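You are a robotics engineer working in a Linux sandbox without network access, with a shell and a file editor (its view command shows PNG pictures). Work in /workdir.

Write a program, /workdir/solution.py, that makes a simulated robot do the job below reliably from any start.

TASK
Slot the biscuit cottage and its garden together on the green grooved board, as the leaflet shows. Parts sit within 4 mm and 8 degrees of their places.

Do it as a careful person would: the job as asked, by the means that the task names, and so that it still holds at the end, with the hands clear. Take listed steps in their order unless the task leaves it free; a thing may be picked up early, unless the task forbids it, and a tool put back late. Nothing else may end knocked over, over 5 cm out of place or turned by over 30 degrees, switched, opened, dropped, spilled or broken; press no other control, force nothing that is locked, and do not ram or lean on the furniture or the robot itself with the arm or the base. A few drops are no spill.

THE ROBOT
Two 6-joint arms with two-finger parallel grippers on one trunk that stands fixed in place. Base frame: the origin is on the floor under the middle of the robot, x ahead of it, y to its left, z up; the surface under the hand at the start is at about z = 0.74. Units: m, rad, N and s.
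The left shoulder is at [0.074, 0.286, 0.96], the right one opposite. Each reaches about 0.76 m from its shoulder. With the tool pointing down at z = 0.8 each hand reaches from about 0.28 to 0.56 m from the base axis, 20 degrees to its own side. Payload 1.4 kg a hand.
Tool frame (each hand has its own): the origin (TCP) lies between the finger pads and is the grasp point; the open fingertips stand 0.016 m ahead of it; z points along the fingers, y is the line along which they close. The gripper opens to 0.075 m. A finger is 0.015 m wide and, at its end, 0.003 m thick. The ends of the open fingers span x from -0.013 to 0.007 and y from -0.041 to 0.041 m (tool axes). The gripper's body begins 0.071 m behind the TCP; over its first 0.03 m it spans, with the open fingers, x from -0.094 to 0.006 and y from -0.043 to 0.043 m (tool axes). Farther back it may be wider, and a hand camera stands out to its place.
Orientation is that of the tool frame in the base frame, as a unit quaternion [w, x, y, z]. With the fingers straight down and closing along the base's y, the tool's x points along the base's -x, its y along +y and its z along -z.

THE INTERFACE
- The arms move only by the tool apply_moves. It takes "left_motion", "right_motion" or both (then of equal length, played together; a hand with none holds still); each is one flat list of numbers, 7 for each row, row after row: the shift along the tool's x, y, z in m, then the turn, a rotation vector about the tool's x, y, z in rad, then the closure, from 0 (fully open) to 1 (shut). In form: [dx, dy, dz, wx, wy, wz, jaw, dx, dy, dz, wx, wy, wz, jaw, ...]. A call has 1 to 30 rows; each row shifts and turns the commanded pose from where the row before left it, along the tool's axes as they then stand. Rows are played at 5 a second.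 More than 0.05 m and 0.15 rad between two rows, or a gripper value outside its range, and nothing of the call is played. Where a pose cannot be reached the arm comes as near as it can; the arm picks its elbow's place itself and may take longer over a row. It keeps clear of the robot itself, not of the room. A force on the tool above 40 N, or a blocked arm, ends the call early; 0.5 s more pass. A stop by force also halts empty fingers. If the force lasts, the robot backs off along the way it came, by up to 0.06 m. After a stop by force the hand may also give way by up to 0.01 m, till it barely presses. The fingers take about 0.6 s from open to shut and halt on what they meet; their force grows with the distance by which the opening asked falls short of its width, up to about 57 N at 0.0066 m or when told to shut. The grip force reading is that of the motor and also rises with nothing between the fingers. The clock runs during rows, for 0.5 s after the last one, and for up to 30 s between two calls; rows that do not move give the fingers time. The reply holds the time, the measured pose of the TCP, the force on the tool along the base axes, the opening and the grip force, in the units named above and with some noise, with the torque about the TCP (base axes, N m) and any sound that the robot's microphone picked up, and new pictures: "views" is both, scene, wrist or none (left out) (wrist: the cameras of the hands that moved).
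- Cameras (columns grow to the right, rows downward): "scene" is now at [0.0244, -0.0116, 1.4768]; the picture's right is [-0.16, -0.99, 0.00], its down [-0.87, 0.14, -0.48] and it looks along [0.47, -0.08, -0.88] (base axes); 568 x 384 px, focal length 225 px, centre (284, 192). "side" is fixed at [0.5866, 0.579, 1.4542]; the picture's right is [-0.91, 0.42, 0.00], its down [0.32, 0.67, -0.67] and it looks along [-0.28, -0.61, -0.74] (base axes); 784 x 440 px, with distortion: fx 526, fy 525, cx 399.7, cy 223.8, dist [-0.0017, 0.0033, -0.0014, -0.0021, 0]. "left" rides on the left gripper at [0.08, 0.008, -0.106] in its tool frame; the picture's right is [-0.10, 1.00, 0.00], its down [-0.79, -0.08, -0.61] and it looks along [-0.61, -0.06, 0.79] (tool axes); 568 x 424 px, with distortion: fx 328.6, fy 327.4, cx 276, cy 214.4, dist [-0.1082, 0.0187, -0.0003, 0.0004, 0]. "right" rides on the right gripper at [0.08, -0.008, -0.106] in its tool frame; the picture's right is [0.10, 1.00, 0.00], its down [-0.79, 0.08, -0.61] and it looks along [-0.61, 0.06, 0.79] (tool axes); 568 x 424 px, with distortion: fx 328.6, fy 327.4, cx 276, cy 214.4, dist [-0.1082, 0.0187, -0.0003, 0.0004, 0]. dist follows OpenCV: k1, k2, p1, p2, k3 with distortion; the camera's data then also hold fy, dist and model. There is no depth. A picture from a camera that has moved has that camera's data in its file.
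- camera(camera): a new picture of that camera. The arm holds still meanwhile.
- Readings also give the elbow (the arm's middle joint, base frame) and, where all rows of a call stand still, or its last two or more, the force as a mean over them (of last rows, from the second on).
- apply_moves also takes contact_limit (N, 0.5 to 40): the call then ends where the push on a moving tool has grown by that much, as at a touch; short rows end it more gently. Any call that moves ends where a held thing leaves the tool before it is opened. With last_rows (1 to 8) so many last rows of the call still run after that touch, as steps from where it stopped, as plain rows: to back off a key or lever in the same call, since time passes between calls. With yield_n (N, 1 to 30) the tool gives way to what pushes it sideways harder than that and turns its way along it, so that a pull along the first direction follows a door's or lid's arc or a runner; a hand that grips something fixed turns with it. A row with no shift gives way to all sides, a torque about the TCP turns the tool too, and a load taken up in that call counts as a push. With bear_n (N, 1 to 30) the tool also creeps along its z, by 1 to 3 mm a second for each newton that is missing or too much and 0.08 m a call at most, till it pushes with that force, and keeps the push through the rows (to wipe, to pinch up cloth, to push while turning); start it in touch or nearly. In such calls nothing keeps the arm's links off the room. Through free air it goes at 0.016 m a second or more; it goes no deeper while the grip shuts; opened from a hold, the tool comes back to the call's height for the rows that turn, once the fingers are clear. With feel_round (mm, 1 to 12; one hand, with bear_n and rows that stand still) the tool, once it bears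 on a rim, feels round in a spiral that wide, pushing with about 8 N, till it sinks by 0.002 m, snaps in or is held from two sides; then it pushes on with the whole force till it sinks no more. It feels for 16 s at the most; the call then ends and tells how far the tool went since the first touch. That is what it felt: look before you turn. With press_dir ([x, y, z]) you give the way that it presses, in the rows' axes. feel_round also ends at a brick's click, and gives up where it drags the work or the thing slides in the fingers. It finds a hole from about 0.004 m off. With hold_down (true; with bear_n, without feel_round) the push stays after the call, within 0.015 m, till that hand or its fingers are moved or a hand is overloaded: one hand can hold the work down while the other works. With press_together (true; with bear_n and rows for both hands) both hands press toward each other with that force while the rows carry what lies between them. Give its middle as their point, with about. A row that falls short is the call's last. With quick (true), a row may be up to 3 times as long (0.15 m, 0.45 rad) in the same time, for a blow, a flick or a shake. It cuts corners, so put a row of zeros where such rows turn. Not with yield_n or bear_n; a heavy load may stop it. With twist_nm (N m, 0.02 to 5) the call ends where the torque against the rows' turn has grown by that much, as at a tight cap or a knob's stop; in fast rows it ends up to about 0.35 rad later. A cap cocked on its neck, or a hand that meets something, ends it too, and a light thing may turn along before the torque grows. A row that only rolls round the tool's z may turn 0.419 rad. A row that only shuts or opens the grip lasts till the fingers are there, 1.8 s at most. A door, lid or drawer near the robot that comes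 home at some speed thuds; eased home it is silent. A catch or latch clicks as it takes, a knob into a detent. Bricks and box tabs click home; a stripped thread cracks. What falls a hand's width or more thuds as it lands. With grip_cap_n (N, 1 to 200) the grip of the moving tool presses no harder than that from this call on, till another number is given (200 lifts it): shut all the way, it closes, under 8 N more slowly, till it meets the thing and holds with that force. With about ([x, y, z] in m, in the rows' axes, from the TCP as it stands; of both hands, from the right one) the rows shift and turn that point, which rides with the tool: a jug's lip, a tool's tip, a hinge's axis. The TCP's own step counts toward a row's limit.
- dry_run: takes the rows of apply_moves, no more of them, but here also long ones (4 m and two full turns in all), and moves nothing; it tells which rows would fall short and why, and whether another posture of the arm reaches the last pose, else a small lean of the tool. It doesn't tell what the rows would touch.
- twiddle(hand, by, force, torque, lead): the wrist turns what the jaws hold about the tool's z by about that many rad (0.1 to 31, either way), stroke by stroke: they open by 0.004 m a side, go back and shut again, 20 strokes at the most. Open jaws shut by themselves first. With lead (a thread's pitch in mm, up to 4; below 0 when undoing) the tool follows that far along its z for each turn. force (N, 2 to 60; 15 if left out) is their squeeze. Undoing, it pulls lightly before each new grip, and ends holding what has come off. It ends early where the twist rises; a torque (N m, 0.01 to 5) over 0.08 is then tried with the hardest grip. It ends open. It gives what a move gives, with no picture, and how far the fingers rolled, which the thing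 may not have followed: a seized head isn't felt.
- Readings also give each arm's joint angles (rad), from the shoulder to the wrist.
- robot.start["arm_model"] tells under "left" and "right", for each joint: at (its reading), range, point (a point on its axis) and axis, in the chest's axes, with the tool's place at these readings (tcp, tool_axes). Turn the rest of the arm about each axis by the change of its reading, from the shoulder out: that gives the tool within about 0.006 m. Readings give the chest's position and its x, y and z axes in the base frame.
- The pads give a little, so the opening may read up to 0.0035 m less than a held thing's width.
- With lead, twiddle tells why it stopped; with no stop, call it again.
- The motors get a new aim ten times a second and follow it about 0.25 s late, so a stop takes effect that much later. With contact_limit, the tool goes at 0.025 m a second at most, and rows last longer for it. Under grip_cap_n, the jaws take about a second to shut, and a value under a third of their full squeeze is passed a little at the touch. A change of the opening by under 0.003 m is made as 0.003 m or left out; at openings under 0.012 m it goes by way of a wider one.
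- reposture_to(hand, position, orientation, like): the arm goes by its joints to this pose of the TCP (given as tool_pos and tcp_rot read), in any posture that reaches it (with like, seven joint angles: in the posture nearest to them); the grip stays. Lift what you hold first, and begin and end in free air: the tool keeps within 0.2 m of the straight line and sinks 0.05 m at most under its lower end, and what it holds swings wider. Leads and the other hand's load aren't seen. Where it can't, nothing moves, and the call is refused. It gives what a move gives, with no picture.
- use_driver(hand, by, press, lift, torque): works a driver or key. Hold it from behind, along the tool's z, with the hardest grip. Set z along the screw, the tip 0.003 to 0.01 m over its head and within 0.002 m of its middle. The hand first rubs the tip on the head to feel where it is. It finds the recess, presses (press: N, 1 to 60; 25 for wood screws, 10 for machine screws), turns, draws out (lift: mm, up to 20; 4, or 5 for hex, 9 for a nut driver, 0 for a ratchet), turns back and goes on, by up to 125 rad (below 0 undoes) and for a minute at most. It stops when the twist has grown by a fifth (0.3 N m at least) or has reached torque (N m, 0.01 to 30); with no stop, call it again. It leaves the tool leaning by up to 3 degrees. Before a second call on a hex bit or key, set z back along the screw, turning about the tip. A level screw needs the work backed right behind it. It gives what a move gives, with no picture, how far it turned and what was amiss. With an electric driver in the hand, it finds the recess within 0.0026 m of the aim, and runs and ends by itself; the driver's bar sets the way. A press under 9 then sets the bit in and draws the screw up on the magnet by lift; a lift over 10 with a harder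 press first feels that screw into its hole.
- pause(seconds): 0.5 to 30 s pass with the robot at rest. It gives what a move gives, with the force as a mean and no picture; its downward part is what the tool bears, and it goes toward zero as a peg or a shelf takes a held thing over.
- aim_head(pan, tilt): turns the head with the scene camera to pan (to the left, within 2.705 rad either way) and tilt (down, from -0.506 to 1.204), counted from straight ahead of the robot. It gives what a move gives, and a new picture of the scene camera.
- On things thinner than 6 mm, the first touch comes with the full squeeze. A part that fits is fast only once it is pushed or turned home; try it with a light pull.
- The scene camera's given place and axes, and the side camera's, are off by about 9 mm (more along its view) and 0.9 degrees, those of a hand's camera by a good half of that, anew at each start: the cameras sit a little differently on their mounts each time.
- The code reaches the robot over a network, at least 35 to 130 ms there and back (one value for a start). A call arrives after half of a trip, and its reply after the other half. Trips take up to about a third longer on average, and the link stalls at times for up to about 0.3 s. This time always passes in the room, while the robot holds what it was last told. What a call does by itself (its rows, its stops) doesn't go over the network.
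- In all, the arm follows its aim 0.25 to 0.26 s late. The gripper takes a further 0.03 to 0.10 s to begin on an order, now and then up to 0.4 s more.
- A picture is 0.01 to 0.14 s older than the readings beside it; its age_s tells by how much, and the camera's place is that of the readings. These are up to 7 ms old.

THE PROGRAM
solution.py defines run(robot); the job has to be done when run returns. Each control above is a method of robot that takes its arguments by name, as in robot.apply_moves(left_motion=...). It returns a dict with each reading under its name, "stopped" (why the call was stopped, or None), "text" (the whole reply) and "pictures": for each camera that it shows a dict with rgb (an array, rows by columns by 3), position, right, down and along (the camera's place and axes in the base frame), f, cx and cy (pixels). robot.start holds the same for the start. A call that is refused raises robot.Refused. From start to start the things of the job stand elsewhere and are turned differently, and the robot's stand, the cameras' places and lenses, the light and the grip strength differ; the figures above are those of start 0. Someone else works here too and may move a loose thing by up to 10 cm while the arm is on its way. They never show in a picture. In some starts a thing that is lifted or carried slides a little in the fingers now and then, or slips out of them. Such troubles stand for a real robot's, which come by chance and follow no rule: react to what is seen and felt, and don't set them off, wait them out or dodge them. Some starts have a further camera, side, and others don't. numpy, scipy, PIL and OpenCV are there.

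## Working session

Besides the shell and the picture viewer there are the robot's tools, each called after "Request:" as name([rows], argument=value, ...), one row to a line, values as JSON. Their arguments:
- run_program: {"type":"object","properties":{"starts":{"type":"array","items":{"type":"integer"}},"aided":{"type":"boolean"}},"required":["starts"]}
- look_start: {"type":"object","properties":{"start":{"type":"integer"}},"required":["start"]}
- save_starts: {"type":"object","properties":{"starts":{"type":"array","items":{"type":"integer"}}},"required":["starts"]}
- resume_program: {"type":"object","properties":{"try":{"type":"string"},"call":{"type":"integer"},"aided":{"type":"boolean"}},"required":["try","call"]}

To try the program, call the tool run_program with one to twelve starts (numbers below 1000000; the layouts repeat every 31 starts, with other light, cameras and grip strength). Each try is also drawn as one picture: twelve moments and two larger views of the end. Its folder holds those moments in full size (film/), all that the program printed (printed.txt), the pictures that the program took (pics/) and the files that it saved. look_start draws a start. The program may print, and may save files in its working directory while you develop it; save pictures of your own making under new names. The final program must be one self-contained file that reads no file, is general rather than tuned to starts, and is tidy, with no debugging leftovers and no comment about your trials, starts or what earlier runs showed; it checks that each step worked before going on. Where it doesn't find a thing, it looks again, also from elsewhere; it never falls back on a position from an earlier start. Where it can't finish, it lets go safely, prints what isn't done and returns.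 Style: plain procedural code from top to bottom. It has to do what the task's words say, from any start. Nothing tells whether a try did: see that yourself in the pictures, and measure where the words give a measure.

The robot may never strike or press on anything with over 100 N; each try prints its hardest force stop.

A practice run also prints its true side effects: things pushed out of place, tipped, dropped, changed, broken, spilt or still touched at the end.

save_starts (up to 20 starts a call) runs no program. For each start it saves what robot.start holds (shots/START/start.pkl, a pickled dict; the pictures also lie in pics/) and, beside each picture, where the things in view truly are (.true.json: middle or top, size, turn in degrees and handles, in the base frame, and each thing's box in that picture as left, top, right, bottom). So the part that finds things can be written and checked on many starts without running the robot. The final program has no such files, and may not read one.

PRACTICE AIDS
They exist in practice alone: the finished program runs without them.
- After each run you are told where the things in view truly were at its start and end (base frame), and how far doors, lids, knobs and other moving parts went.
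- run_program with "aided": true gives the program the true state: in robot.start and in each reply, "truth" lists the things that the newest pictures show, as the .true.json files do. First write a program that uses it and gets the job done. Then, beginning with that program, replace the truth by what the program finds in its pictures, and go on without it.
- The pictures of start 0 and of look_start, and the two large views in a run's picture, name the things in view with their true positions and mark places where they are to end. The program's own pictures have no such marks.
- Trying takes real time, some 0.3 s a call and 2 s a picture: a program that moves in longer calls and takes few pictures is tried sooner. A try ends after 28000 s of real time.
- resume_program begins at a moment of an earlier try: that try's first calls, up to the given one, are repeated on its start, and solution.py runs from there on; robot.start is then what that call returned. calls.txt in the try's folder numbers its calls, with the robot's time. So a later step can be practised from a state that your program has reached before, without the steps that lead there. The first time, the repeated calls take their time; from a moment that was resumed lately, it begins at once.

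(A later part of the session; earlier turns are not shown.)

```bash
cd /workdir; cat src/j_job.py
```

```text
# ---------------------------------------------------------------- taking and setting parts

IN_HAND = spread(1.5, 0.6, 1.5, 0.6, 2, 0.6)
SLIDES = (spread(4, 0.3, 4, 0.5, 6, 0.5), spread(10, 0.5, 10, 2, 18, 2))
PRESSED = spread(0.7, 0.2, 0.7, 0.4, 4, 0.4)
THIN = 12 * MM


def jostle(world, plate):
    """Allows for a loose plate having shifted a little under a part."""
    if plate:
        loosen(world, plate, on_table(0.7, 0.4))


def standoff(world, hand, name, tool, opening):
    """The pose, just clear of the part, from which the fingers slide straight onto it at this tool pose."""
    shoulder, around = shoulder_of(world, hand), surroundings(world, [name])
    part, out = cKDTree(skin_of(bodies_of(world, [name]))), way_out(pose_of(world, name))
    if opening < THIN + 14 * MM:
        out = unit(out - (out @ tool[:3, 1]) * tool[:3, 1])
    options = [(-np.inf, shift(*out * 0.02) @ tool)]
    for way in (out, unit(out - tool[:3, 2]), -tool[:3, 2]):
        room = 12 * MM
        for far in np.arange(0.02, 0.11, 0.01):
            pose = shift(*way * far) @ tool
            if strain(world, hand, pose) == np.inf:
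                break
            joints = joints_for(shoulder, pose)
            room = min(room, arm_gap(world, around, hand, joints, opening))
            clear = min(part.query(skin_of(arm_bodies(shoulder, joints, 0)[:2]))[0].min(), 18 * MM)
            options.append((room + clear - far / 20, pose))
    return max(options, key=lambda option: option[0])[1]


def squeeze(world, hand, grip, kind):
    """Shuts the fingers gently: to a capped force or, on a biscuit's faces, where a cap is overshot, to a set opening.

    The jaws go by whole millimetres from where they stand, by twice that when under 10 mm, and make up any
    rest with a jerk; so the opening asked for lies just over one of these steps."""
    if grip["width"] < THIN:
        set_opening(world, hand, 5.15 * MM + 2 * ((world["reading"][hand + "_grip_width"] - 0.35 * MM) % MM))
        play(world, hand, [world["aim"][hand]] * 4, grip_cap_n=200)
        return
    set_opening(world, hand, 0)
    for _ in range(4):
        width = world["reading"][hand + "_grip_width"]
        play(world, hand, [world["aim"][hand]], grip_cap_n=4 if kind == "gumdrop" else 10)
        if width - world["reading"][hand + "_grip_width"] < MM:
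            break


def holding(world, hand, grip):
    width, force = (world["reading"][hand + key] for key in ("_grip_width", "_gripper_force"))
    return -5 * MM < width - grip["width"] < 4 * MM and (force > 1.5 or grip["width"] > THIN)


def still_there(world, hand, name):
    """Looks at a thing once more before this hand goes down to it, if need be with the other hand too."""
    return (fits(track(world, look(world, hand), name, NUDGED))
            or watch(world, other(hand), showing(world, name))
            and fits(track(world, look(world, other(hand)), name, NUDGED)))


def take(world, plan):
    """Looks for the part once more, grips it and lifts it out of its seat; True if the hand then holds it."""
    hand, grip, name = plan["hand"], plan["grip"], plan["pick"]["name"]
    kind, group = world["things"][name]["kind"], world["things"][name]["parent"] or name
    opening, tool = opening_for(grip, 8 * MM), plan["pick"]["likeness"] @ grip["tool"]
    planned = pose_of(world, name) @ tool
    away = standoff(world, hand, name, planned, opening) @ inv(planned)
    if not travel(world, hand, joints_for(shoulder_of(world, hand), away @ planned), opening):
        return False
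    if not still_there(world, hand, group):
        seek(world, group)
        return False
    goal = pose_of(world, name) @ tool
    if np.linalg.norm(to_six(inv(planned) @ goal) * (1, 1, 1, 0.1, 0.1, 0.1)) > 12 * MM:
        return False
    arrived = (reach(world, hand, away @ goal, np.array([3, 1.2, 6]) * MM)
               and reach(world, hand, shift(*away[:3, 3] * 0.35) @ goal, np.array([3, 1.2, 4]) * MM, 2)
               and reach(world, hand, goal, np.array([2, 1, 1.5]) * MM, 3))
    if arrived:
        squeeze(world, hand, grip, kind)
    if not (arrived and holding(world, hand, grip)):
        set_opening(world, hand, opening)
        relax(world, hand)
        reach(world, hand, away @ goal, 6 * MM)
        if not inspect(world, name):
            seek(world, name)
        return False
    out = way_out(pose_of(world, name))
    off = to_six(inv(goal) @ pose_of(world, hand)) * (1, 0, 1, 0, 1, 0)
    world["things"][name].update(parent=hand, local=inv(grip["tool"] @ turn(x=-grip["skew"]) @ from_six(off)))
    reset_unknowns(world, name, own_axes(world, name, IN_HAND))
    jostle(world, plan["pick"]["parent"])
    reach(world, hand, shift(*out * (plan["pick"]["entry"] + HOVER + 4 * MM)) @ pose_of(world, hand), 4 * MM)
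    return True


def target_of(world, seat):
    """The pose in which a part is let go in this seat."""
    return pose_of(world, seat["parent"]) @ seat["local"] @ seat["tilt"] @ seat["likeness"]


def offset_from(world, name, target, way):
    """How high the part is above the target pose, and the most that a point near its foot is aside of it."""
    skin = SKINS[world["things"][name]["kind"]]
    points = skin[skin[:, 2] < 30 * MM][::7]
    off = carry(pose_of(world, name), points) - carry(target, points)
    return (off @ way).mean(), np.linalg.norm(off - np.outer(off @ way, way), axis=1).max()


def line_up(world, hand, name, seat, way):
    """Brings the held part to rest just above its seat, checking each step by camera; True if it is then in line."""
    for _ in range(8):
        height, aside = offset_from(world, name, target_of(world, seat), way)
        if aside < 0.9 * MM and height < seat["entry"] + 8 * MM:
            return True
        hover = shift(*way * np.clip(height - MM, seat["entry"] + 4 * MM, seat["entry"] + 7 * MM))
        if not glide(world, hand, hover @ target_of(world, seat) @ inv(world["things"][name]["local"])):
            return False
        if seat["parent"]:
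            track(world, look(world, hand), seat["parent"])
    return offset_from(world, name, target_of(world, seat), way)[1] < 2.5 * MM


def lower(world, hand, name, target, way):
    """Feeds the held part in step by step; True once it is down.

    Where slots or holes catch, it is raised and centred, or swayed under a light push. On a groove's rim
    that would only tip it in the fingers."""
    goal = target @ inv(world["things"][name]["local"])
    height, centrings, sways = offset_from(world, name, target, way)[0], 0, 0
    while height > 1.2 * MM:
        step = min(5.5 * MM, height + 2 * MM)
        if not glide(world, hand, shift(*way * (height - step)) @ goal, 4 * MM):
            return False
        before, (height, aside) = height, offset_from(world, name, target, way)
        push = -way @ pose_of(world, hand)[:3, :3] @ lead_of(world, hand)[:3]
        if before - height < 0.4 * step and push > 6 * MM * slackness(world, hand):
            if height < 3 * MM:
                break
            if world["things"][name]["kind"] not in ENTRY or sways == 2:
                return False
            if aside > 1.7 * MM and centrings <= sways:
                centrings += 1
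                relax(world, hand)
                reach(world, hand, shift(*way * (height + 3 * MM)) @ goal, MM, 3)
            elif aside < 5 * MM:
                sways += 1
                sway(world, hand, target[:3, 0] * (3.5 + sways) * MM, np.cross(way, target[:3, 0]) * 4 * MM)
            else:
                return False
            height = offset_from(world, name, target, way)[0]
    return True


def look_at_held(world, cameras, name, group, slacks):
    """Measures the held part against what it goes into; tells whether the cameras saw the one, and the other."""
    part_seen = group_seen = False
    for camera in cameras:
        view = look(world, camera)
        group_seen |= group is None or fits(track(world, view, group, NUDGED))
        part_seen |= fits(track(world, view, name, () if part_seen else slacks))
    return part_seen, group_seen


def has_stayed(world, name, seat, camera):
    """Checks that a part sits where it was let go; it takes views from three sides to tell that it does not."""
    kind, local = world["things"][name]["kind"], seat["local"] @ seat["likeness"]
    for needed in (GOOD_SHARE, 0.6, 0.6):
        put(world, name, kind, seat["parent"], local, SETTLED if seat["parent"] else own_axes(world, name, on_table(3, 2)))
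        share = confirm(world, look(world, camera), name)
        seated = seat["parent"] is None or sits_at(world, name, pose_of(world, seat["parent"]) @ local)
        if seated and (share or 0) >= needed:
            return True
        unlike = pose_of(world, camera + " camera")[:3, 3]
        camera = next((hand for hand in (other(camera), camera)
                       if watch(world, hand, [name], (0.2, 0.3), (25, 75), unlike)), camera)
    return fits(share) or inspect(world, name) or seek(world, name)


def let_go(world, hand, grip, name, seat, camera):
    """Opens the fingers, draws them clear and looks at the part."""
    opening = opening_for(grip, 4 * MM)
    set_opening(world, hand, opening)
    play(world, hand, [], grip_cap_n=200)
    let_go_at = seat["local"] @ (np.eye(4) if seat["parent"] else seat["tilt"]) @ seat["likeness"]
    put(world, name, world["things"][name]["kind"], seat["parent"], let_go_at, SETTLED)
    jostle(world, seat["parent"])
    reach(world, hand, standoff(world, hand, name, pose_of(world, hand), opening), 6 * MM, 2)
    has_stayed(world, name, seat, camera)


def set_in(world, hand, grip, name, seat):
    """Carries the held part to a seat, feeds it in and lets go once it is seen to be down; False if it never is."""
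    group, way = seat["parent"], way_out(pose_of(world, seat["parent"]) @ seat["local"])
    hover = shift(*way * (seat["entry"] + HOVER + 3 * MM)) @ target_of(world, seat) @ grip["tool"]
    if not travel(world, hand, joints_for(shoulder_of(world, hand), hover)):
        return False
    cameras, misses = [hand], 0
    for _ in range(4):
        if not holding(world, hand, grip):
            return False
        unlike = pose_of(world, cameras[0] + " camera")[:3, 3]
        cameras = [other(hand)] * watch(world, other(hand), [name], unlike=unlike) + [hand]
        part_seen, group_seen = look_at_held(world, cameras, name, group, SLIDES)
        misses += not group_seen
        if misses == 2:
            seek(world, group)
            return False
        if np.linalg.norm(to_six(world["things"][name]["local"] @ grip["tool"]) * (1, 1, 1, 0.06, 0.06, 0.06)) > 12 * MM:
            return False
        if not (part_seen and group_seen and line_up(world, hand, name, seat, way)):
            continue
        down = lower(world, hand, name, target_of(world, seat), way)
        relax(world, hand)
        jostle(world, group)
        loosen(world, name, own_axes(world, name, PRESSED))
        if holding(world, hand, grip) and (down or offset_from(world, name, target_of(world, seat), way)[0] < 6 * MM):
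            if not look_at_held(world, cameras[:1], name, group, ())[0]:
                look_at_held(world, cameras, name, group, SLIDES)
            height, aside = offset_from(world, name, target_of(world, seat), way)
            if height < 4.5 * MM and aside < 4 * MM:
                let_go(world, hand, grip, name, seat, cameras[0])
                return True
        rise = seat["entry"] + HOVER + 3 * MM - offset_from(world, name, target_of(world, seat), way)[0]
        reach(world, hand, shift(*way * rise) @ pose_of(world, hand), 4 * MM, 2)
    return False


def station_for_held(world, hand, grip, name, seats):
    return best_station(world, {None: surroundings(world, [name])}, hand,
                        stations(world, hand, grip, world["things"][name]["kind"], seats), opening_for(grip, 4 * MM), np.inf)


def deliver(world, plan):
    """Sets the held part in one of its seats or, failing that, anywhere it can wait; True if it got to its seat.

    A part that slips from the fingers is looked for in the seat under it, else all over the table."""
    hand, name, seat = plan["hand"], plan["pick"]["name"], plan["place"]
    kind = world["things"][name]["kind"]
    for attempt in range(9):
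        if not holding(world, hand, plan["grip"]):
            break
        grip = dict(plan["grip"], tool=inv(world["things"][name]["local"]))
        seats = plan["targets"] if attempt < 4 else waiting_seats(world, kind) if attempt < 7 else dumping_seats(world, name)
        station = station_for_held(world, hand, grip, name, seats)
        seat = station or seat
        if station and set_in(world, hand, grip, name, station):
            return attempt < 4
    if not holding(world, hand, plan["grip"]):
        under = [each for each in (seat, plan["pick"]) if each["parent"] and np.linalg.norm(
            (target_of(world, each) - pose_of(world, name))[:3, 3] * (1, 1, 0.2)) < 0.02]
        if under:
            let_go(world, hand, plan["grip"], name, under[0], other(hand))
        else:
            set_opening(world, hand, opening_for(plan["grip"], 4 * MM))
            relax(world, hand)
            seek(world, name)
    return False


# ---------------------------------------------------------------- sliding things into reach

RAKE_OPENING = {"board": 2 * MM, "roof": 66 * MM, "gumdrop": 8 * MM}
RAKE_SLACK = {"board": 6 * MM, "roof": 3 * MM, "gumdrop": 6 * MM}
SLIDE_LENGTHS = {"board": (0.04, 0.08), "roof": (0.05, 0.08), "gumdrop": (0.04, 0.07, 0.11, 0.15, 0.2)}
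MOST_DRAWN, AWKWARD, HOPELESS = 0.045, 2.5, 10


def rake_options(kind, axis):
    """Where in a thing's frame the fingertips can slide it along this axis: behind a rail of the board, in a
    roof's two holes, or low down behind a gumdrop. Each option is a tool pose and its cost."""
    fingers = skin_of([{"pose": shift(y=side * RAKE_OPENING[kind] / 2), "solids": FINGERS[side]} for side in (-1, 1)])
    across, ball = np.cross(UP, axis), kind == "gumdrop"
    for lean, tilt, heading in product(np.arange(-50, 51, 10) if ball else np.arange(-30, 31, 15),
                                       np.arange(-70, 71, 5) if ball else [0], (0, 90, 180, 270)):
        tool = (turn(*across * lean * DEG) @ turn(*axis * tilt * DEG)
                @ turn(z=np.arctan2(axis[1], axis[0]) + heading * DEG) @ DOWN)
        cost, tips = (lean ** 2 + tilt ** 2) * DEG ** 2, carry(tool, fingers)
        floor = tips[:, 2].min()
        tips = tips[tips[:, 2] < floor + {"board": 9, "roof": 1, "gumdrop": 20}[kind] * MM]
        ahead = tips @ axis + ball * np.interp((tips[:, 2] - floor) / MM + 3, *GUMDROP.T[::-1]) * MM
        touch = tips[ahead > ahead.max() - 2 * MM].mean(0)
        front = axis * ahead.max() + across * (touch @ across) + UP * floor
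        if kind == "board":
            for rail in SHAPES["board"][1:1 + len(BOARD_GROOVES)]:
                low, high = np.sort(carry(rail["frame"], rail["box"]), 0)
                point = np.clip(-axis, low + 7 * MM * np.abs(across), high - 7 * MM * np.abs(across))
                behind = point + 2.5 * MM * UP - RAKE_SLACK[kind] * axis
                yield shift(*behind - front) @ tool, cost + abs(point @ across) / 0.02
        elif kind == "roof" and abs(tool[0, 1]) > 0.99:
            yield shift(*3 * MM * UP - front) @ tool, cost
        elif ball and touch[2] - floor < 14 * MM and touch @ tool[:3, 2] > 0:
            yield shift(*3 * MM * UP - RAKE_SLACK[kind] * axis - front) @ tool, cost + heading % 180 / 200


def above(tool):
    return shift(z=0.014) @ tool @ shift(z=-0.025)


def plan_rake(world, name, axis, distance):
    """Each hand and tool pose, in the thing's frame, with the room to slide it so far along this axis; best first."""
    kind, pose, options = world["things"][name]["kind"], pose_of(world, name), []
    with_it, without_it = surroundings(world, []), surroundings(world, [name, *children(world, name)])
    stroke = [shift(*axis * far) for far in np.arange(distance + RAKE_SLACK[kind], 0, -0.02)]
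    for (tool, cost), hand in product(rake_options(kind, axis), HANDS):
        effort = max(strain(world, hand, pose @ each) for each in (tool, stroke[0] @ tool, above(tool)))
        options.append((cost + effort, hand, tool))
    for cost, hand, tool in sorted(options, key=lambda option: option[0]):
        shoulder = shoulder_of(world, hand)
        checks = [(above(tool), with_it, 6 * MM), (tool, without_it if kind == "roof" else with_it, MM)]
        if cost < np.inf and all(arm_gap(world, around, hand, joints_for(shoulder, pose @ each), RAKE_OPENING[kind]) > least
                                 for each, around, least in checks + [(step @ tool, without_it, 2 * MM) for step in stroke]):
            yield hand, tool


def rake(world, name, axis, distance):
    """Slides a thing along one of its own axes with the fingertips and looks where it went; False if no hand gets there."""
    kind, planned = world["things"][name]["kind"], pose_of(world, name)
    for hand, tool in islice(plan_rake(world, name, axis, distance), 4):
        if travel(world, hand, joints_for(shoulder_of(world, hand), planned @ above(tool)), RAKE_OPENING[kind]):
            break
    else:
        return False
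    if not still_there(world, hand, name):
        return seek(world, name)
    pose = pose_of(world, name)
    way, start = pose[:3, :3] @ axis, pose @ tool
    if (np.linalg.norm((pose - planned)[:3, 3]) < 8 * MM and reach(world, hand, shift(z=0.014) @ start, 1.5 * MM)
            and reach(world, hand, start, 1.2 * MM, 2)):
        for far in np.linspace(0, distance + RAKE_SLACK[kind], int(distance / 0.025) + 3)[1:]:
            lag = glide(world, hand, shift(*way * far) @ start, 4 * MM) and far - (pose_of(world, hand) - start)[:3, 3] @ way
            if not lag or lag > 0.025:
                break
        else:
            play(world, hand, [shift(*way * lag) @ world["aim"][hand]], 4 * MM)
    moved = way * max((pose_of(world, hand) - start)[:3, 3] @ way - RAKE_SLACK[kind], 0)
    relax(world, hand)
    world["drawn"] += moved * (name == "board")
    lay_down(world, name, shift(*moved) @ pose)
    for clear in (shift(*0.012 * UP - 4 * MM * way) @ pose_of(world, hand), shift(*moved) @ pose @ above(tool)):
        glide(world, hand, clear)
    return still_there(world, hand, name) or seek(world, name)


def free_slides(world, name):
    """The straight slides of a thing that bump into nothing and that a hand can do, as axis and distance.

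    Those that end most in the open come first."""
    kind, pose, group = world["things"][name]["kind"], pose_of(world, name), [name, *children(world, name)]
    skin, around, slides = skin_of(bodies_of(world, group))[::5], surroundings(world, group), []
    least = min(gap(around, skin, np.zeros(len(skin))) - MM, 4 * MM)
    if kind == "gumdrop":
        axes = [turn(z=angle)[:3, 0] @ pose[:3, :3] for angle in np.arange(0, 360, 5) * DEG]
    else:
        axes = [turn(z=angle)[:3, 0].round() for angle in np.arange(0, 360, 90) * DEG]
    for number, axis in enumerate(axes):
        for distance in SLIDE_LENGTHS[kind]:
            swept = np.concatenate([skin + pose[:3, :3] @ axis * far for far in np.arange(distance, 0, -0.01)])
            end = carry(pose, axis * distance)
            if end[0] < min(world["front"] + 0.03, pose[0, 3]) or gap(around, swept, np.zeros(len(swept))) < least:
                break
            crowding = max(0.07 - around["things"].query(end)[0], 0) + 2 * max(0.06 - end[1] + world["wall"], 0)
            slides.append((crowding + abs(end[0] - 0.35) / 4 + distance / 6, number, distance))
    possible = cache(lambda number, distance: any(plan_rake(world, name, axes[number], distance)))
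    return ((axes[number], distance) for _, number, distance in sorted(slides)
            if possible(number, 0.0) and possible(number, distance))


def hardship(world, kind, sources, targets):
    """The cost of the best move between these seats, up to a limit."""
    plan = plan_move(world, kind, sources, targets)
    return min(plan["cost"], HOPELESS) if plan else HOPELESS


def ease_reach(world, kind, names, place):
    """Slides a part that is hard to pick up, or else the board, to where the hands do better; False if nothing helps."""
    targets, sources = seats_for(kind, place), seats_of(world, names)
    loose = [name for name in names if kind in RAKE_OPENING and world["things"][name]["parent"] is None]
    picking = hardship(world, kind, sources, sources) if loose else 0
    stuck = picking > DETOUR
    for name in [*loose, "board"] if picking == HOPELESS else loose if stuck else ["board"]:
        thing, options = world["things"][name], []
        home = thing["local"]
        for axis, distance in chain([(UP, 0.0)], islice(free_slides(world, name), 8)):
            thing["local"] = home @ shift(*axis * distance)
            sources = seats_of(world, [name] if name in loose else names)
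            hard_end = sources if stuck else targets
            cost = min(hardship(world, kind, sources, targets), hardship(world, kind, hard_end, hard_end) + 2 * DETOUR)
            thing["local"] = home
            too_far = name == "board" and np.linalg.norm(world["drawn"] + home[:3, :3] @ axis * distance) > MOST_DRAWN
            options.append((cost + (0.7 + too_far if distance else 0), axis, distance))
            if stuck and cost < 1:
                break
        for cost, axis, distance in sorted(options[1:], key=lambda option: option[0]):
            if cost < options[0][0] and rake(world, name, axis, distance):
                return True
    return False


def return_board(world):
    """Slides the board back to within a few centimetres of where it was, as long as that makes headway."""
    away = np.inf
    while MOST_DRAWN < np.linalg.norm(world["drawn"]) < away - 5 * MM:
        drawn, away = world["drawn"] @ pose_of(world, "board")[:3, :3], np.linalg.norm(world["drawn"])
        axis = -np.sign(drawn) * (np.abs(drawn) == np.abs(drawn).max())
        rake(world, "board", axis, min(abs(drawn @ axis) - 0.02, 0.07))
```

```bash
cd /workdir; cat src/k_run.py; cat src/h_move.py
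```

```text
# ---------------------------------------------------------------- the job

def open_work(world, kind):
    """The places of this kind that are not yet filled, and the parts that are not yet in a place."""
    places, names = [], [name for name, thing in world["things"].items() if thing["kind"] == kind]
    for place in PLACES[kind]:
        there = [name for name in names if world["things"][name]["parent"] == "board"
                 and sits_at(world, name, pose_of(world, "board") @ place)]
        if there:
            names.remove(there[0])
        else:
            places.append(place)
    return places, names


def build(world, kind):
    """Fills the places of one kind of part, the hardest first, but a fallen part before all; True once all are filled."""
    world["failed"] = []
    for _ in range(2 * len(PLACES[kind]) + 10):
        places, names = open_work(world, kind)
        hands_full = any(children(world, hand) for hand in HANDS)
        if not places or hands_full or any(missing(world, name) for name in ["board", *names]):
            break
        fallen = [name for name in names if has_fallen(world["things"][name])]
        plans = [plan_route(world, kind, fallen[:1] or names, place) for place in places]
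        costs = [plan["cost"] if plan else np.inf for plan in plans]
        if max(costs) > AWKWARD and not fallen and ease_reach(world, kind, names, places[np.argmax(costs)]):
            continue
        plan = (min if fallen else max)(filter(None, plans), key=lambda plan: plan["cost"], default=None)
        if plan is None:
            break
        if not (take(world, plan) and deliver(world, plan)):
            world["failed"].append(plan)
    return not open_work(world, kind)[0]


def review(world):
    """Looks the work over from both sides, and searches for any part that is plainly no longer where it was set."""
    shares = {name: [] for name in children(world, "board") if world["things"][name]["kind"] not in COVERED}
    for hand in HANDS:
        if watch(world, hand, showing(world, "board"), (0.22, 0.3), (40, 70)):
            view = look(world, hand)
            if fits(track(world, view, "board", NUDGED)):
                for name, seen in shares.items():
                    seen += [share for share in [track(world, view, name, UNSETTLED)] if share is not None]
        park(world, hand)
    for name, seen in shares.items():
        if not (fits(max(seen, default=None)) and in_place(world, name)):
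            inspect(world, name) or seek(world, name)


def clear_hands(world):
    """Puts down on the table whatever a hand still holds, and draws both hands back."""
    for hand in HANDS:
        for name in children(world, hand):
            grip = grip_at(inv(world["things"][name]["local"]), world["reading"][hand + "_grip_width"] / MM, 0)
            station = station_for_held(world, hand, grip, name, dumping_seats(world, name))
            if station:
                travel(world, hand, joints_for(shoulder_of(world, hand), shift(z=2 * MM) @ station["tools"][0]))
            world["things"][name].update(parent=None, local=pose_of(world, name))
            set_opening(world, hand, opening_for(grip, 4 * MM))
            play(world, hand, [])
    park_both(world)


def assemble(world):
    """Follows the leaflet step by step, then looks the work over and mends what has come out of place."""
    if not survey(world):
        print("Not done: the board or some of the kit was not found.")
    elif all(build(world, kind) for kind in ORDER):
        return_board(world)
        review(world)
        for kind in ORDER:
            if kind not in COVERED:
                build(world, kind)


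def run(robot):
    world = new_world(robot)
    for stage in (assemble, clear_hands):
        try:
            stage(world)
        except robot.Refused as refusal:
            print("The robot refused a call:", refusal)
    for kind in ORDER:
        if open_work(world, kind)[0]:
            print(f"Not done: {len(open_work(world, kind)[0])} x {kind} not in place.")
# ---------------------------------------------------------------- moving

PARK = {hand: joints_for(SHOULDER[hand], shift(0.33, y, 1.15) @ turn(y=-1.0) @ DOWN)
        for hand, y in zip(HANDS, (0.33, -0.31))}
LEVERS = np.array([0.5, 0.5, 0.45, 0.3, 0.22, 0.13])
MOST_LEAD, ARM_ROOM = 14 * MM, 22 * MM


def as_read(world, hand, joints):
    """The pose that the tool reads when the joints truly stand at these angles."""
    return links_at(SHOULDER[hand], joints - joint_bias(world, hand))[-1]


def lead_of(world, hand):
    """How far the commanded pose lies from where the tool has come to rest, in the tool's axes."""
    return to_six(inv(read_pose(world["reading"], hand)) @ world["aim"][hand])


def slackness(world, hand):
    """How many times farther than usual the tool trails its command, now that the arm is stretched so far."""
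    return max(1.0, (np.linalg.norm((pose_of(world, hand) - SHOULDER[hand])[:2, 3]) / 0.46) ** 2)


def between(start, end, step):
    six = to_six(inv(start) @ end)
    count = int(np.ceil(max(np.linalg.norm(six[:3]) / step, np.linalg.norm(six[3:]) / min(0.145, 5 * step), 1)))
    return [start @ from_six(six * (i + 1) / count) for i in range(count)]


def play(world, hand, aims, step=0.03, **options):
    """Leads the commanded pose through these aims and lets the arm come to rest; False where it was cut short.

    After that, both arms are commanded to somewhere near where they read."""
    poses = [world["aim"][hand]]
    for aim in aims:
        poses += between(poses[-1], aim, step)
    rows = [[*to_six(inv(a) @ b), world["jaw"][hand]] for a, b in zip(poses, poses[1:] + poses[-1:])]
    for first in range(0, len(rows), 30):
        reply = world["robot"].apply_moves(**{hand + "_motion": np.ravel(rows[first:first + 30]).tolist()}, **options)
        take_reading(world, reply)
        if reply["stopped"] or "out of reach" in reply["text"]:
            world["aim"], world["adrift"] = {each: read_pose(reply, each) for each in HANDS}, set(HANDS)
            return False
    world["aim"][hand] = poses[-1]
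    return True


def set_opening(world, hand, opening):
    world["jaw"][hand] = float(np.clip(1 - opening / FULL_OPENING, 0, 1))


def shortened(vector, most):
    return vector * min(1, most / (np.linalg.norm(vector) + 1e-9))


def arms_apart(world, hand, joints):
    """How far this arm, at these joint angles, is from the other one: as the arms truly stand or as they read."""
    stands = {hand: joints, other(hand): true_joints(world, other(hand))}
    true = [arm_bodies(shoulder_of(world, each), stands[each], FULL_OPENING) for each in HANDS]
    read = [arm_bodies(SHOULDER[each], stands[each] - joint_bias(world, each), FULL_OPENING) for each in HANDS]
    return min(cKDTree(skin_of(left)).query(skin_of(right), distance_upper_bound=0.1)[0].min()
               for left, right in (true, read))


def make_way(world, hand, joints, wanted=ARM_ROOM):
    """Parks the other hand, if it is empty and this arm would come nearer than wanted; False if it is still in the way."""
    if arms_apart(world, hand, joints) >= wanted:
        return True
    if not children(world, other(hand)):
        park(world, other(hand))
    return arms_apart(world, hand, joints) >= ARM_ROOM


def glide(world, hand, goal, step=6 * MM):
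    """Goes straight to this tool pose, keeping the lead that the joints' friction needs but no more."""
    make_way(world, hand, joints_for(shoulder_of(world, hand), goal))
    lead, axes = lead_of(world, hand), read_pose(world["reading"], hand)[:3, :3]
    ahead, slack = axes @ lead[:3], slackness(world, hand)
    ahead = np.r_[shortened(ahead[:2], 4.5 * MM * np.sqrt(slack)), shortened(ahead[2:], 7 * MM * slack)]
    lead = np.r_[ahead @ axes, shortened(lead[3:], 1.5 * DEG)]
    joints = np.clip(joints_for(shoulder_of(world, hand), goal) - joint_bias(world, hand), JOINT_LOW, JOINT_HIGH)
    return play(world, hand, [links_at(SHOULDER[hand], joints)[-1] @ from_six(lead)], step)


def reach(world, hand, goal, tolerance, tries=4):
    """Glides to this tool pose until the readings agree; False if it is held up.

    The tolerance is one length, or three in the tool's axes."""
    for _ in range(tries):
        miss = to_six(inv(goal) @ pose_of(world, hand))
        if (np.abs(miss[:3]) < tolerance).all() and np.abs(miss[3:]).max() < 1.5 * DEG:
            break
        if not glide(world, hand, goal) or np.linalg.norm(lead_of(world, hand)[:3]) > MOST_LEAD * slackness(world, hand):
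            return False
    return True


def relax(world, hand):
    """Takes the push off the tool."""
    play(world, hand, [read_pose(world["reading"], hand)])


def sway(world, hand, first, second):
    """Leads the tool twice round the ellipse with these half axes, while its push stays."""
    points = [np.sin(angle) * first + np.cos(angle) * second for angle in np.arange(25) * np.pi / 6]
    return play(world, hand, [shift(*point) @ world["aim"][hand] for point in points] + [world["aim"][hand]])


def lifted(shoulder, joints, height):
    """The joints with the tool raised by this much, and drawn in as far as the reach demands."""
    tool = links_at(shoulder, joints)[-1]
    inward = unit((shoulder - tool)[:3, 3] * (1, 1, 0))
    for back in np.arange(0, 0.17, 0.02) if height else ():
        joints = joints_for(shoulder, shift(*(UP * height + inward * back)) @ tool)
        joints = np.clip(joints, JOINT_LOW + 0.12, JOINT_HIGH - 0.12)
        if joints[2] > 0.65:
            break
    return joints


def joint_line(start, end, step):
    count = int(np.ceil(np.linalg.norm((end - start) * LEVERS) / step + 1e-6))
    return [start + (end - start) * (i + 1) / count for i in range(count)]


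def room_along(world, around, hand, start, end, opening, floor):
    """The least room round the arm and what it holds on this line of joints; it stops looking below floor."""
    held = carry(inv(pose_of(world, hand)), np.r_[np.zeros((0, 3)), *(
        skin_of(bodies_of(world, [name]))[::4] for name in children(world, hand))])
    room, line = FAR, joint_line(start, end, 0.022)
    for joints in line[::4] + line[2::4] + line[1::2]:
        room = min(room, arm_gap(world, around, hand, joints, opening, held, 2))
        if room <= floor:
            break
    return room


def find_path(world, hand, goal, opening, arms):
    """Up, across and down again, no higher than it takes: the corners in joints, and the room they leave."""
    around, shoulder, ends = surroundings(world, children(world, hand), arms), shoulder_of(world, hand), []
    for joints in (true_joints(world, hand), goal):
        floor = min(room_along(world, around, hand, joints, joints, opening, -1), 8 * MM) - 3 * MM
        vias = {height: lifted(shoulder, joints, height) for height in (0, 0.025, 0.05, 0.085, 0.12, 0.17)}
        ends.append([])
        for height, via in vias.items():
            if room_along(world, around, hand, ends[-1][-1][1] if ends[-1] else via, via, opening, floor) <= floor:
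                break
            ends[-1].append((height, via))
    paths = [(a + b, [first, last]) for a, first in ends[0] for b, last in ends[1]]
    paths += [(1 + a + b, [first, PARK[hand], last]) for a, first in ends[0][-2:] for b, last in ends[1][-2:]]
    first, last = (end[-1][1] for end in ends)
    for mix in world["random"].random((16, 7)):
        paths.append((2, [first, lifted(shoulder, first + (last - first) * mix[:6], 0.01 + 0.2 * mix[6]), last]))
    best, most = None, 0.0
    for effort, vias in sorted(paths, key=lambda path: path[0]):
        if most > (28 if effort < 2 else 14) * MM:
            break
        room = FAR
        for a, b in zip(vias, vias[1:]):
            room = min(room, room_along(world, around, hand, a, b, opening, most + 2 * MM)) if room > most + 2 * MM else 0
        if room > most + 2 * MM:
            best, most = vias + [goal], room
    return best, most


def travel(world, hand, goal, opening=None):
    """Takes the arm through free air to these joint angles; an empty other hand makes way if need be.

    The fingers narrow to the opening before they set out, or widen to it once they are there."""
    width = min(opening or FULL_OPENING, world["reading"][hand + "_grip_width"])
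    if hand in world["adrift"] and goal is not PARK[hand]:
        park(world, hand)
    if not (goal is PARK[hand] or make_way(world, hand, goal, 60 * MM) or park(world, hand) and make_way(world, hand, goal)):
        return False
    path, room = find_path(world, hand, goal, width, arm_now(world, other(hand)))
    if room < 20 * MM and goal is not PARK[hand] and not children(world, other(hand)) and not parked(world, other(hand)):
        park(world, other(hand))
        path, room = find_path(world, hand, goal, width, arm_now(world, other(hand)))
    if room < 5 * MM:
        return False
    line = [true_joints(world, hand)]
    for corner, step in zip(path, (0.025, *[0.05] * (len(path) - 2), 0.02)):
        if np.abs(corner - line[-1]).max() > 1e-3:
            line += joint_line(line[-1], corner, step) + [corner]
    if opening == width:
        set_opening(world, hand, opening)
    arrived = play(world, hand, [world["aim"][hand]] + [as_read(world, hand, joints) for joints in line[1:]], 0.048)
    if arrived and opening and opening > width + MM:
        set_opening(world, hand, opening)
        play(world, hand, [])
    return arrived


def parked(world, hand):
    return np.abs(true_joints(world, hand) - PARK[hand]).max() < 0.15


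def park(world, hand):
    """Draws a hand back and there, in free air, states its commanded pose anew if that is no longer known exactly."""
    if not (parked(world, hand) or travel(world, hand, PARK[hand])):
        return False
    if hand in world["adrift"]:
        robot, aim = world["robot"], world["aim"][hand]
        with suppress(robot.Refused):
            take_reading(world, robot.reposture_to(
                hand=hand, position=aim[:3, 3].tolist(), like=list(world["reading"][hand + "_joint angles"]),
                orientation=np.roll(Rotation.from_matrix(aim[:3, :3]).as_quat(), 1).tolist()))
            world["adrift"].remove(hand)
    return True


def park_both(world):
    """Draws both hands back, whichever of them is in the other's way."""
    for hand in HANDS + HANDS[:1]:
        park(world, hand)
```

```bash
cd /workdir; cat src/g_plan.py; cat solution.py | head -80
```

```text
# ---------------------------------------------------------------- keeping clear

ARM_PADS = np.concatenate([np.full(len(solid["skin"]), solid["pad"])
                           for body in arm_bodies(np.eye(4), np.zeros(6), 0) for solid in body["solids"]])
HAND_POINTS = len(skin_of(arm_bodies(np.eye(4), np.zeros(6), 0)[:4]))
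UP = np.array([0.0, 0.0, 1.0])
FAR, ROBOT_FRONT = 0.04, 0.115
ROBOT_PLATE = np.array([(-1, -0.45, 0.797), (0.168, 0.45, 0.854)])


def other(hand):
    return HANDS[1 - HANDS.index(hand)]


def mark_room(world):
    """Boxes to keep out of: the table, the robot, the wall, and what may stand left of and behind the kit."""
    points = np.r_[world["corners"], skin_of(bodies_of(world, PLATES))]
    points = points[points[:, 2] > TABLE_Z / 2]
    world["corners"] = np.array([points.min(0), points.max(0)])
    back, left = world["corners"][1, :2] + (0.015, 0.04)
    world["room"] = np.array(
        [[(-1, -1, 0), (2, 1, TABLE_Z - 0.008)], ROBOT_PLATE,
         [(-1, -0.05, 0), (0.01, 0.05, 2)], [(-1, -2, 0), (2, world["wall"] - 2 * MM, 2)],
         [(0.15, left, 0), (2, 1, TABLE_Z + 0.02)],
         [(pose_of(world, "house rack")[0, 3] - 0.09, left + 0.025, 0), (2, 1, 0.9)]]
        + [[(back + 0.4 * height, world["leaflet"], 0), (2, 1, TABLE_Z + height + 0.06)]
           for height in np.arange(0, 0.25, 0.03)])


def is_free(world, point):
    """Whether the table at this point lies outside the boxes to keep out of."""
    point = np.r_[point[:2], TABLE_Z + 0.01]
    return not ((world["room"][:, 0] < point) & (point < world["room"][:, 1])).all(1).any()


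def surroundings(world, without, arms=()):
    """What a hand has to keep clear of: the room, all things but those named, and these bodies of the other arm."""
    return {"things": cKDTree(skin_of(bodies_of(world, all_but(world, without))), balanced_tree=False),
            "room": world["room"], "arm": cKDTree(skin_of(arms) if arms else [(9, 9, 9)])}


def box_gap(points, box):
    outside = points - np.clip(points, *box)
    return np.sqrt(np.einsum("ij,ij->i", outside, outside).min())


def gap(around, points, pads):
    """The least distance of these padded points from the surroundings, up to FAR."""
    low, high, least = points.min(0) - FAR, points.max(0) + FAR, FAR
    for tree, margin in ((around["things"], 0.0), (around["arm"], 0.02)):
        limit = least + margin + pads
        near = ((points > tree.mins - limit[:, None]) & (points < tree.maxes + limit[:, None])).all(1)
        if near.any():
            away = tree.query(points[near], eps=0.1, distance_upper_bound=limit[near].max())[0]
            least = min(least, (away - pads[near]).min() - margin)
    for box in around["room"][((around["room"][:, 0] < high) & (around["room"][:, 1] > low)).all(1)]:
        least = min(least, box_gap(points, box))
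    return least


def arm_gap(world, around, hand, joints, opening, held=np.zeros((0, 3)), every=1):
    """The room round the arm and round these points that its tool holds.

    The robot keeps off its own plate by its readings, so there the arm also counts as it reads."""
    arm = arm_bodies(shoulder_of(world, hand), joints, opening)
    skin = skin_of(arm)
    room = gap(around, np.r_[skin[::every], carry(arm[2]["pose"], held)], np.r_[ARM_PADS[::every], np.zeros(len(held))])
    if box_gap(skin[::9], ROBOT_PLATE) < 2 * FAR:
        read = skin_of(arm_bodies(SHOULDER[hand], joints - joint_bias(world, hand), opening))
        room = min(room, box_gap(read, ROBOT_PLATE) - 4 * MM)
    return min(room, skin[:HAND_POINTS, 0].min() - ROBOT_FRONT)


def strain(world, hand, tool):
    """The cost of a tool pose near the arm's limits; infinite beyond them."""
    joints = joints_for(shoulder_of(world, hand), tool) - joint_bias(world, hand)
    spare = leeway(joints)
    return 6 * max(0.0, 0.16 - spare) + 2 * max(0.0, 1.0 - joints[2]) if spare > 0.04 else np.inf


# ---------------------------------------------------------------- choosing a grip

# Where the fingers may close on two edges of a biscuit: the frame of the touch, the width (mm) and the cost.
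# A wall is held between its slots, a gable between its peg and the lower side of a tab.
EDGE_GRIPS = {kind: [(shift(z=z * MM), width, cost) for z, width, cost in grips] for kind, grips in {
    "wall": [(57, 60.8, 0.5)], "cleft tree": [(58, 43, 0), (36, 58, 0.1)], "pointed tree": [(58, 43, 0), (36, 58, 0.2)],
    "toadstool": [(25, 44, 0)], "frog": [(38, 42, 0)], "gate": [(27, 44, 0), (33, 44, 0.3)],
    "fence": [(25, 68, 0), (31, 68, 0.3)]}.items()}
EDGE_GRIPS["gable"] = [(shift(z=100 * MM) @ turn(y=side * SLOPE) @ spot(side * 18.5, 0, 10.5, 0), 62, 0) for side in (-1, 1)]
FINGER_ROOM = {"wall": 2.4}
# x and z (mm) of spots where they may pinch its faces, and the cost: held so, it can swivel in the fingers.
FACE_GRIPS = {
    "wall": [(0, 50, 1.0), (18, 50, 1.1), (47, 48, 1.6)], "gable": [(0, 86, 1.0), (22, 76, 1.2), (45, 55, 1.7)],
    "cleft tree": [(11, 58, 1.0), (19, 42, 1.2)], "pointed tree": [(17, 47, 1.2), (22, 32, 1.4)],
    "toadstool": [(0, 39, 1.0)], "frog": [(0, 42, 1.0)], "gate": [(0, 37, 1.0)], "fence": [(0, 30, 1.0), (17, 30, 1.2)],
}
# How far above its place (mm) a part first meets what takes it.
ENTRY = {"gable": 60, "pointed tree": 72, "roof": 13, "gumdrop": 10}
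HOVER = 9 * MM
DETOUR = 1.5


def grip_at(tool, width, cost, spare=40, rough=False, skew=0.0):
    """A grip: the tool's pose in the part's frame, the width held and the room for a finger.

    A rough grip only serves to fetch a part; a skew one turns it by that angle as the fingers shut."""
    return {"tool": tool @ turn(x=skew), "width": width * MM, "cost": cost + 4 * abs(skew), "spare": spare * MM,
            "rough": rough, "skew": skew}


def grips_for(kind):
    """The ways to hold a part. A gumdrop by the wall or far away can only be pinched askew, to fetch it."""
    grips = []
    for lean in np.arange(-70, 71, 7) * DEG:
        tool, cost, dip = turn(y=lean) @ DOWN, 0.8 * lean ** 2, abs(np.sin(lean))
        for touch, width, extra in EDGE_GRIPS.get(kind, []):
            grips.append(grip_at(touch @ spot(0, 0, 3 * dip * (kind == "gable"), 90) @ tool @ shift(z=-6 * MM),
                                 width, cost + extra, FINGER_ROOM.get(kind, 40)))
        for x, z, extra in FACE_GRIPS.get(kind, []):
            grips += [grip_at(spot(side * x, 0, z, 0) @ tool, 8, cost + extra) for side in (-1, 1)[not x:]]
        if kind == "roof" and abs(lean) < 50 * DEG:
            grips += [grip_at(spot(x, 0, 0.5 + z + 6.5 * dip, 0) @ tool @ shift(z=-FINGERTIP),
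                              58, 2 * cost + abs(x) / 40 + z)
                      for x, z in ((-14, 0), (0, 0), (14, 0), (0, 2))]
        if kind == "gumdrop" and -57 * DEG < lean < 36 * DEG:
            grips.append(grip_at(shift(z=9.5 * MM) @ tool @ shift(z=(7 - 4 * dip) * MM - FINGERTIP), 24, cost, 6))
            for askew in np.array([-17, -9, 9, 17]) * DEG:
                height = 18.5 * abs(np.sin(askew)) + (4 - dip) * np.cos(lean) + 6.5 * dip
                grips.append(grip_at(shift(z=height * MM) @ turn(x=askew) @ tool @ shift(z=(4 - dip) * MM - FINGERTIP),
                                     24, cost + 14 * askew ** 2, 3.5, True))
    return grips


def fallen_grips_for(kind):
    """Further ways to hold a biscuit that has fallen.

    Flat on the table, its edges leave room only for the fingertips' corners; propped up, it can be pinched by its rim."""
    grips = [grip_at(touch @ spot(0, -2 * side, 0, 90) @ turn(y=side * lean) @ DOWN
                     @ shift(x=-6.5 * MM * side * min(4 * np.cos(lean), 1), z=-FINGERTIP),
                     width, 1 + extra, FINGER_ROOM.get(kind, 40))
             for touch, width, extra in EDGE_GRIPS.get(kind, []) for side in (-1, 1)
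             for lean in np.r_[34:77:7, 90, 104, 118] * DEG]
    if kind == "roof":
        grips += [grip_at(spot(x, 0, 4, 0) @ turn(y=lean) @ DOWN @ shift(z=3.5 * MM - FINGERTIP),
                          58, 1 + abs(x) / 40, rough=True)
                  for x in (0, -14, 14, -28, 28, -42, 42, -50, 50) for lean in np.arange(-84, 85, 14) * DEG]
    for heading in () if kind == "gumdrop" else np.arange(-90, 91, 15) * DEG:
        ray = shift(*SKINS[kind].mean(0)) @ SHAPES[kind][0]["frame"] @ turn(z=heading)
        skin = carry(inv(ray), SKINS[kind])
        rim = ray @ shift(x=skin[np.abs(skin[:, 1]) < 4 * MM, 0].max() - 12 * MM)
        grips += [grip_at(rim @ turn(z=slant) @ turn(y=-90 * DEG) @ turn(z=roll) @ shift(z=-FINGERTIP),
                          8, 2.5, spare=6.5, rough=True, skew=skew)
                  for slant, roll, skew in np.radians(list(product((-50, -20, 20, 50), (-90, 90), (-16, 0, 16))))]
    return grips


def clear_of_palm(kind, grips):
    part, palm = cKDTree(SKINS[kind]), skin_of([{"pose": np.eye(4), "solids": PALM + HAND_CAMERA}])
    return [grip for grip in grips if part.query(carry(grip["tool"], palm))[0].min() > 10 * MM]


GRIPS = {kind: clear_of_palm(kind, grips_for(kind)) for kind in ORDER}
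FALLEN_GRIPS = {kind: clear_of_palm(kind, fallen_grips_for(kind)) for kind in ORDER}


def likenesses(kind):
    """The turns that leave a part looking the same."""
    count = 24 if kind == "gumdrop" else 2
    return [turn(z=2 * np.pi * i / count) for i in range(count)]


def misfit(world, name, pose):
    """How far a part is from this pose: its middle in mm, and its turn in degrees."""
    kind, off = world["things"][name]["kind"], inv(pose) @ pose_of(world, name)
    middle = (SKINS[kind].min(0) + SKINS[kind].max(0)) / 2
    if kind == "gumdrop":
        turned = np.arccos(np.clip(off[2, 2], -1, 1))
    else:
        turned = min(np.linalg.norm(to_six(off @ likeness)[3:]) for likeness in likenesses(kind))
    return np.linalg.norm(carry(off, middle) - middle) / MM, turned / DEG


def sits_at(world, name, pose):
    away, turned = misfit(world, name, pose)
    return away < 3.5 and turned < 7


def in_place(world, name):
    return any(sits_at(world, name, pose_of(world, "board") @ place) for place in PLACES[world["things"][name]["kind"]])


def has_fallen(seat):
    """Whether a loose part lies on its side or on top of something."""
    return seat["parent"] is None and (seat["local"][2, 2] < np.cos(3 * DEG) or seat["local"][2, 3] > TABLE_Z + 3 * MM)


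def opening_for(grip, spare):
    """The fingers' opening with this much to spare on either side, as far as there is room for it."""
    return min(grip["width"] + 2 * min(spare, grip["spare"]), FULL_OPENING)


def way_out(pose):
    """The direction in which a part leaves the seat that it has in this pose."""
    return pose[:3, 2] if pose[2, 2] > 0.7 else UP


def seat_at(parent, local, entry, cost=0.0, tilt=np.eye(4), name=None):
    """A seat that a part meets entry above it; it is let go there, displaced by tilt."""
    return {"parent": parent, "local": local, "entry": entry, "cost": cost, "tilt": tilt, "name": name}


def seats_for(kind, place):
    """Where the hand needs it, a roof is hooked over its tabs too flat, or a foot set in its groove askew."""
    if kind == "roof":
        hinge = shift(y=29 * MM)
        tilts = [(8 * angle, hinge @ turn(x=-angle) @ inv(hinge)) for angle in np.array([0, 5, 9, 13, 17]) * DEG]
    else:
        angles = (0,) if kind in ENTRY else (0, -4, 4, -7, 7)
        tilts = [(abs(angle) / 4, shift(z=abs(angle) * MM / 4) @ turn(x=angle * DEG)) for angle in angles]
    return [seat_at("board", place, ENTRY.get(kind, RAIL) * MM, cost, tilt) for cost, tilt in tilts]


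def stations(world, hand, grip, kind, seats):
    """Each way in which the hand reaches one of these seats with this grip, cheapest first."""
    found, tips = [], np.array(box_corners((-6 * MM, 6 * MM), (-grip["width"] / 2, grip["width"] / 2), [FINGERTIP]))
    for seat in seats:
        pose = pose_of(world, seat["parent"]) @ seat["local"]
        for likeness in () if grip["rough"] and seat["parent"] else likenesses(kind):
            low = pose @ seat["tilt"] @ likeness @ grip["tool"]
            high = shift(*way_out(pose) * (seat["entry"] + HOVER)) @ low
            cost = strain(world, hand, low) if carry(low, tips)[:, 2].min() > TABLE_Z - MM else np.inf
            cost = max(cost, strain(world, hand, high)) if np.isfinite(cost) else cost
            if np.isfinite(cost):
                found.append(dict(seat, likeness=likeness, tools=(low, high), cost=cost + seat["cost"]))
    return sorted(found, key=lambda station: station["cost"])


def best_station(world, around, hand, found, opening, budget):
    """The cheapest of these stations once the room round the hand is counted in."""
    best = None
    for station in found:
        if station["cost"] >= budget:
            break
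        room = min(arm_gap(world, around[station["name"]], hand, joints_for(shoulder_of(world, hand), tool), opening)
                   for tool in station["tools"])
        cost = station["cost"] + (max(0.0, 8 * MM - room) / (5 * MM)) ** 2
        if room > 1.5 * MM and cost < budget:
            best, budget = dict(station, cost=cost), cost
    return best


def plan_move(world, kind, sources, targets):
    """The best hand and grip for taking a part from one of the sources to one of the targets; None if there is none."""
    options, fallen = [], any(has_fallen(seat) for seat in sources)
    around = {seat["name"]: surroundings(world, [seat["name"]]) for seat in sources}
    for hand in HANDS:
        for grip in GRIPS[kind] + FALLEN_GRIPS[kind] * fallen:
            picks = stations(world, hand, grip, kind, sources)
            if fallen and not best_station(world, around, hand, picks, opening_for(grip, 8 * MM), np.inf):
                continue
            places = picks and stations(world, hand, grip, kind, targets)
            if places:
                grip = dict(grip, cost=grip["cost"] + sum(
                    failed["hand"] == hand and np.trace(inv(failed["grip"]["tool"]) @ grip["tool"]) > 3.9
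                    for failed in world["failed"]))
                options.append((grip["cost"] + picks[0]["cost"] + places[0]["cost"], hand, grip, picks, places))
    best = {"cost": np.inf}
    for least, hand, grip, picks, places in sorted(options, key=lambda option: option[0]):
        if least >= best["cost"]:
            break
        budget = best["cost"] - grip["cost"]
        pick = best_station(world, around, hand, picks, opening_for(grip, 8 * MM), budget - places[0]["cost"])
        place = pick and best_station(world, {**around, None: around[pick["name"]]}, hand, places,
                                      opening_for(grip, 4 * MM), budget - pick["cost"])
        if place:
            best = {"cost": grip["cost"] + pick["cost"] + place["cost"], "hand": hand, "grip": grip,
                    "pick": pick, "place": place, "targets": targets}
    return best if "hand" in best else None


def resting_pose(kind):
    """How a thing lies on the table, about its middle."""
    return shift(z=4 * MM) @ UPRIGHT @ shift(z=-SKINS[kind][:, 2].mean()) if kind in HALF_OUTLINES else np.eye(4)


def groove_seats(kind):
    """The grooves in which a standing biscuit could wait for a second grip."""
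    return [seat_at(parent, spot(x, y, top, heading), RAIL * MM)
            for parent, top, grooves in [("board", LAWN_TOP, BOARD_GROOVES),
                                         *((rack, RACK_TOP, RACK_GROOVES[rack]) for rack in RACK_GROOVES)]
            for owner, x, y, heading in grooves if GROOVE_LENGTH[owner] > GROOVE_LENGTH.get(kind, np.inf) - 4]


def table_seats(world, kind, cost=0.0, headings=(0, 45, 90, 135), rest=np.eye(4)):
    return [seat_at(None, shift(world["front"] + x, y, TABLE_Z) @ turn(z=heading * DEG) @ rest, 0.0, cost)
            for x in (0.05, 0.1, 0.15, 0.22) for y in np.arange(-0.3, 0.31, 0.05)
            for heading in headings[:1 if kind == "gumdrop" else None]]


def vacant(world, kind, seats):
    """Those of these seats where the part would touch nothing else."""
    things = surroundings(world, [name for hand in HANDS for name in children(world, hand)])["things"]
    above_rails = SKINS[kind][SKINS[kind][:, 2] > (RAIL + 8) * MM]
    return [seat for seat in seats if things.query(carry(pose_of(world, seat["parent"]) @ seat["local"],
                                                         above_rails if seat["parent"] else SKINS[kind]))[0].min() > 7 * MM]


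def seats_of(world, names):
    return [seat_at(world["things"][name]["parent"], world["things"][name]["local"], RAIL * MM, name=name) for name in names]


def waiting_seats(world, kind):
    """Free grooves and spots on the table where a part can stand."""
    return vacant(world, kind, groove_seats(kind) + table_seats(world, kind, 2))


def dumping_seats(world, name):
    """Free spots on the table where a part can be put down just as it hangs in the fingers."""
    kind, skin = world["things"][name]["kind"], skin_of(bodies_of(world, [name]))
    rest = shift(*-skin[:, :2].mean(0), -skin[:, 2].min()) @ pose_of(world, name)
    return vacant(world, kind, table_seats(world, kind, 0, range(0, 360, 45), rest))


def lying_seats(world, kind):
    """Free spots where a part can lie, top toward the robot: let go there flat, or still raised about one of its sides."""
    rest, tilts = resting_pose(kind), [(0.0, np.eye(4))]
    for heading, angle in product((0, 90, 180, 270), (30, 60)):
        side = inv(rest) @ turn(z=heading * DEG)
        hinge = side @ shift(x=carry(inv(side), SKINS[kind])[:, 0].max())
        tilts.append((angle / 30, hinge @ turn(y=angle * DEG) @ inv(hinge)))
    return [dict(seat, cost=cost, tilt=tilt) for cost, tilt in tilts
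            for seat in vacant(world, kind, table_seats(world, kind, 0, (-135, -90, -45), rest))]


def plan_righting(world, kind, sources):
    """A move that stands a fallen part up anywhere or else first lays it down where that can be done."""
    upright, flat = waiting_seats(world, kind), lying_seats(world, kind)
    plan = plan_move(world, kind, sources, upright)
    for _ in range(0 if plan else 8):
        plan = plan_move(world, kind, sources, flat)
        if plan is None:
            break
        laid = plan["place"]["local"]
        if plan_move(world, kind, [seat_at(None, laid, 0.0)], upright):
            return dict(plan, targets=[seat for seat in flat if (seat["local"] == laid).all()])
        flat, plan = [seat for seat in flat if np.abs(seat["local"] - laid).max() > 0.05], None
    return plan


def plan_route(world, kind, names, place):
    """The next move toward filling this place with one of these parts: straight there, or to a resting seat."""
    sources = seats_of(world, names)
    best = plan_move(world, kind, sources, seats_for(kind, place))
    if best is None or best["cost"] > 2 * DETOUR:
        rests = []
        for seat in vacant(world, kind, groove_seats(kind) or table_seats(world, kind)):
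            onward = plan_move(world, kind, [seat], seats_for(kind, place))
            if onward:
                rests.append(dict(seat, cost=onward["cost"] + DETOUR))
        first = plan_move(world, kind, sources, rests)
        if first and (best is None or first["cost"] < best["cost"]):
            best = first
    return plan_righting(world, kind, sources) if best is None and has_fallen(sources[0]) else best
import sys; sys.path.insert(0,'/workdir/v')
from hd import *
def run(robot):
    go=mk(robot)
    def z(d,o): robot.apply_moves(right_motion=[0,0,d/5,0,0,0,1-o/75]*5)
    out=[]
    for o in [24]*10+[22,23,25,26,27,28,29,30,31,32,33,34,21,20,19,18]*2:
        go('right',[24]*2);z(-.045,24);go('right',[0]*2,grip_cap_n=200);a=go('right',[o]*2)[:4];z(.045,o);go('right',[o])
        out.append(a+'>'+go('right',[6.85]*5,grip_cap_n=200)+go('right',[6.85]*2)[:-5])
        if go.w<7.1: break
    print(' '.join(out))
```

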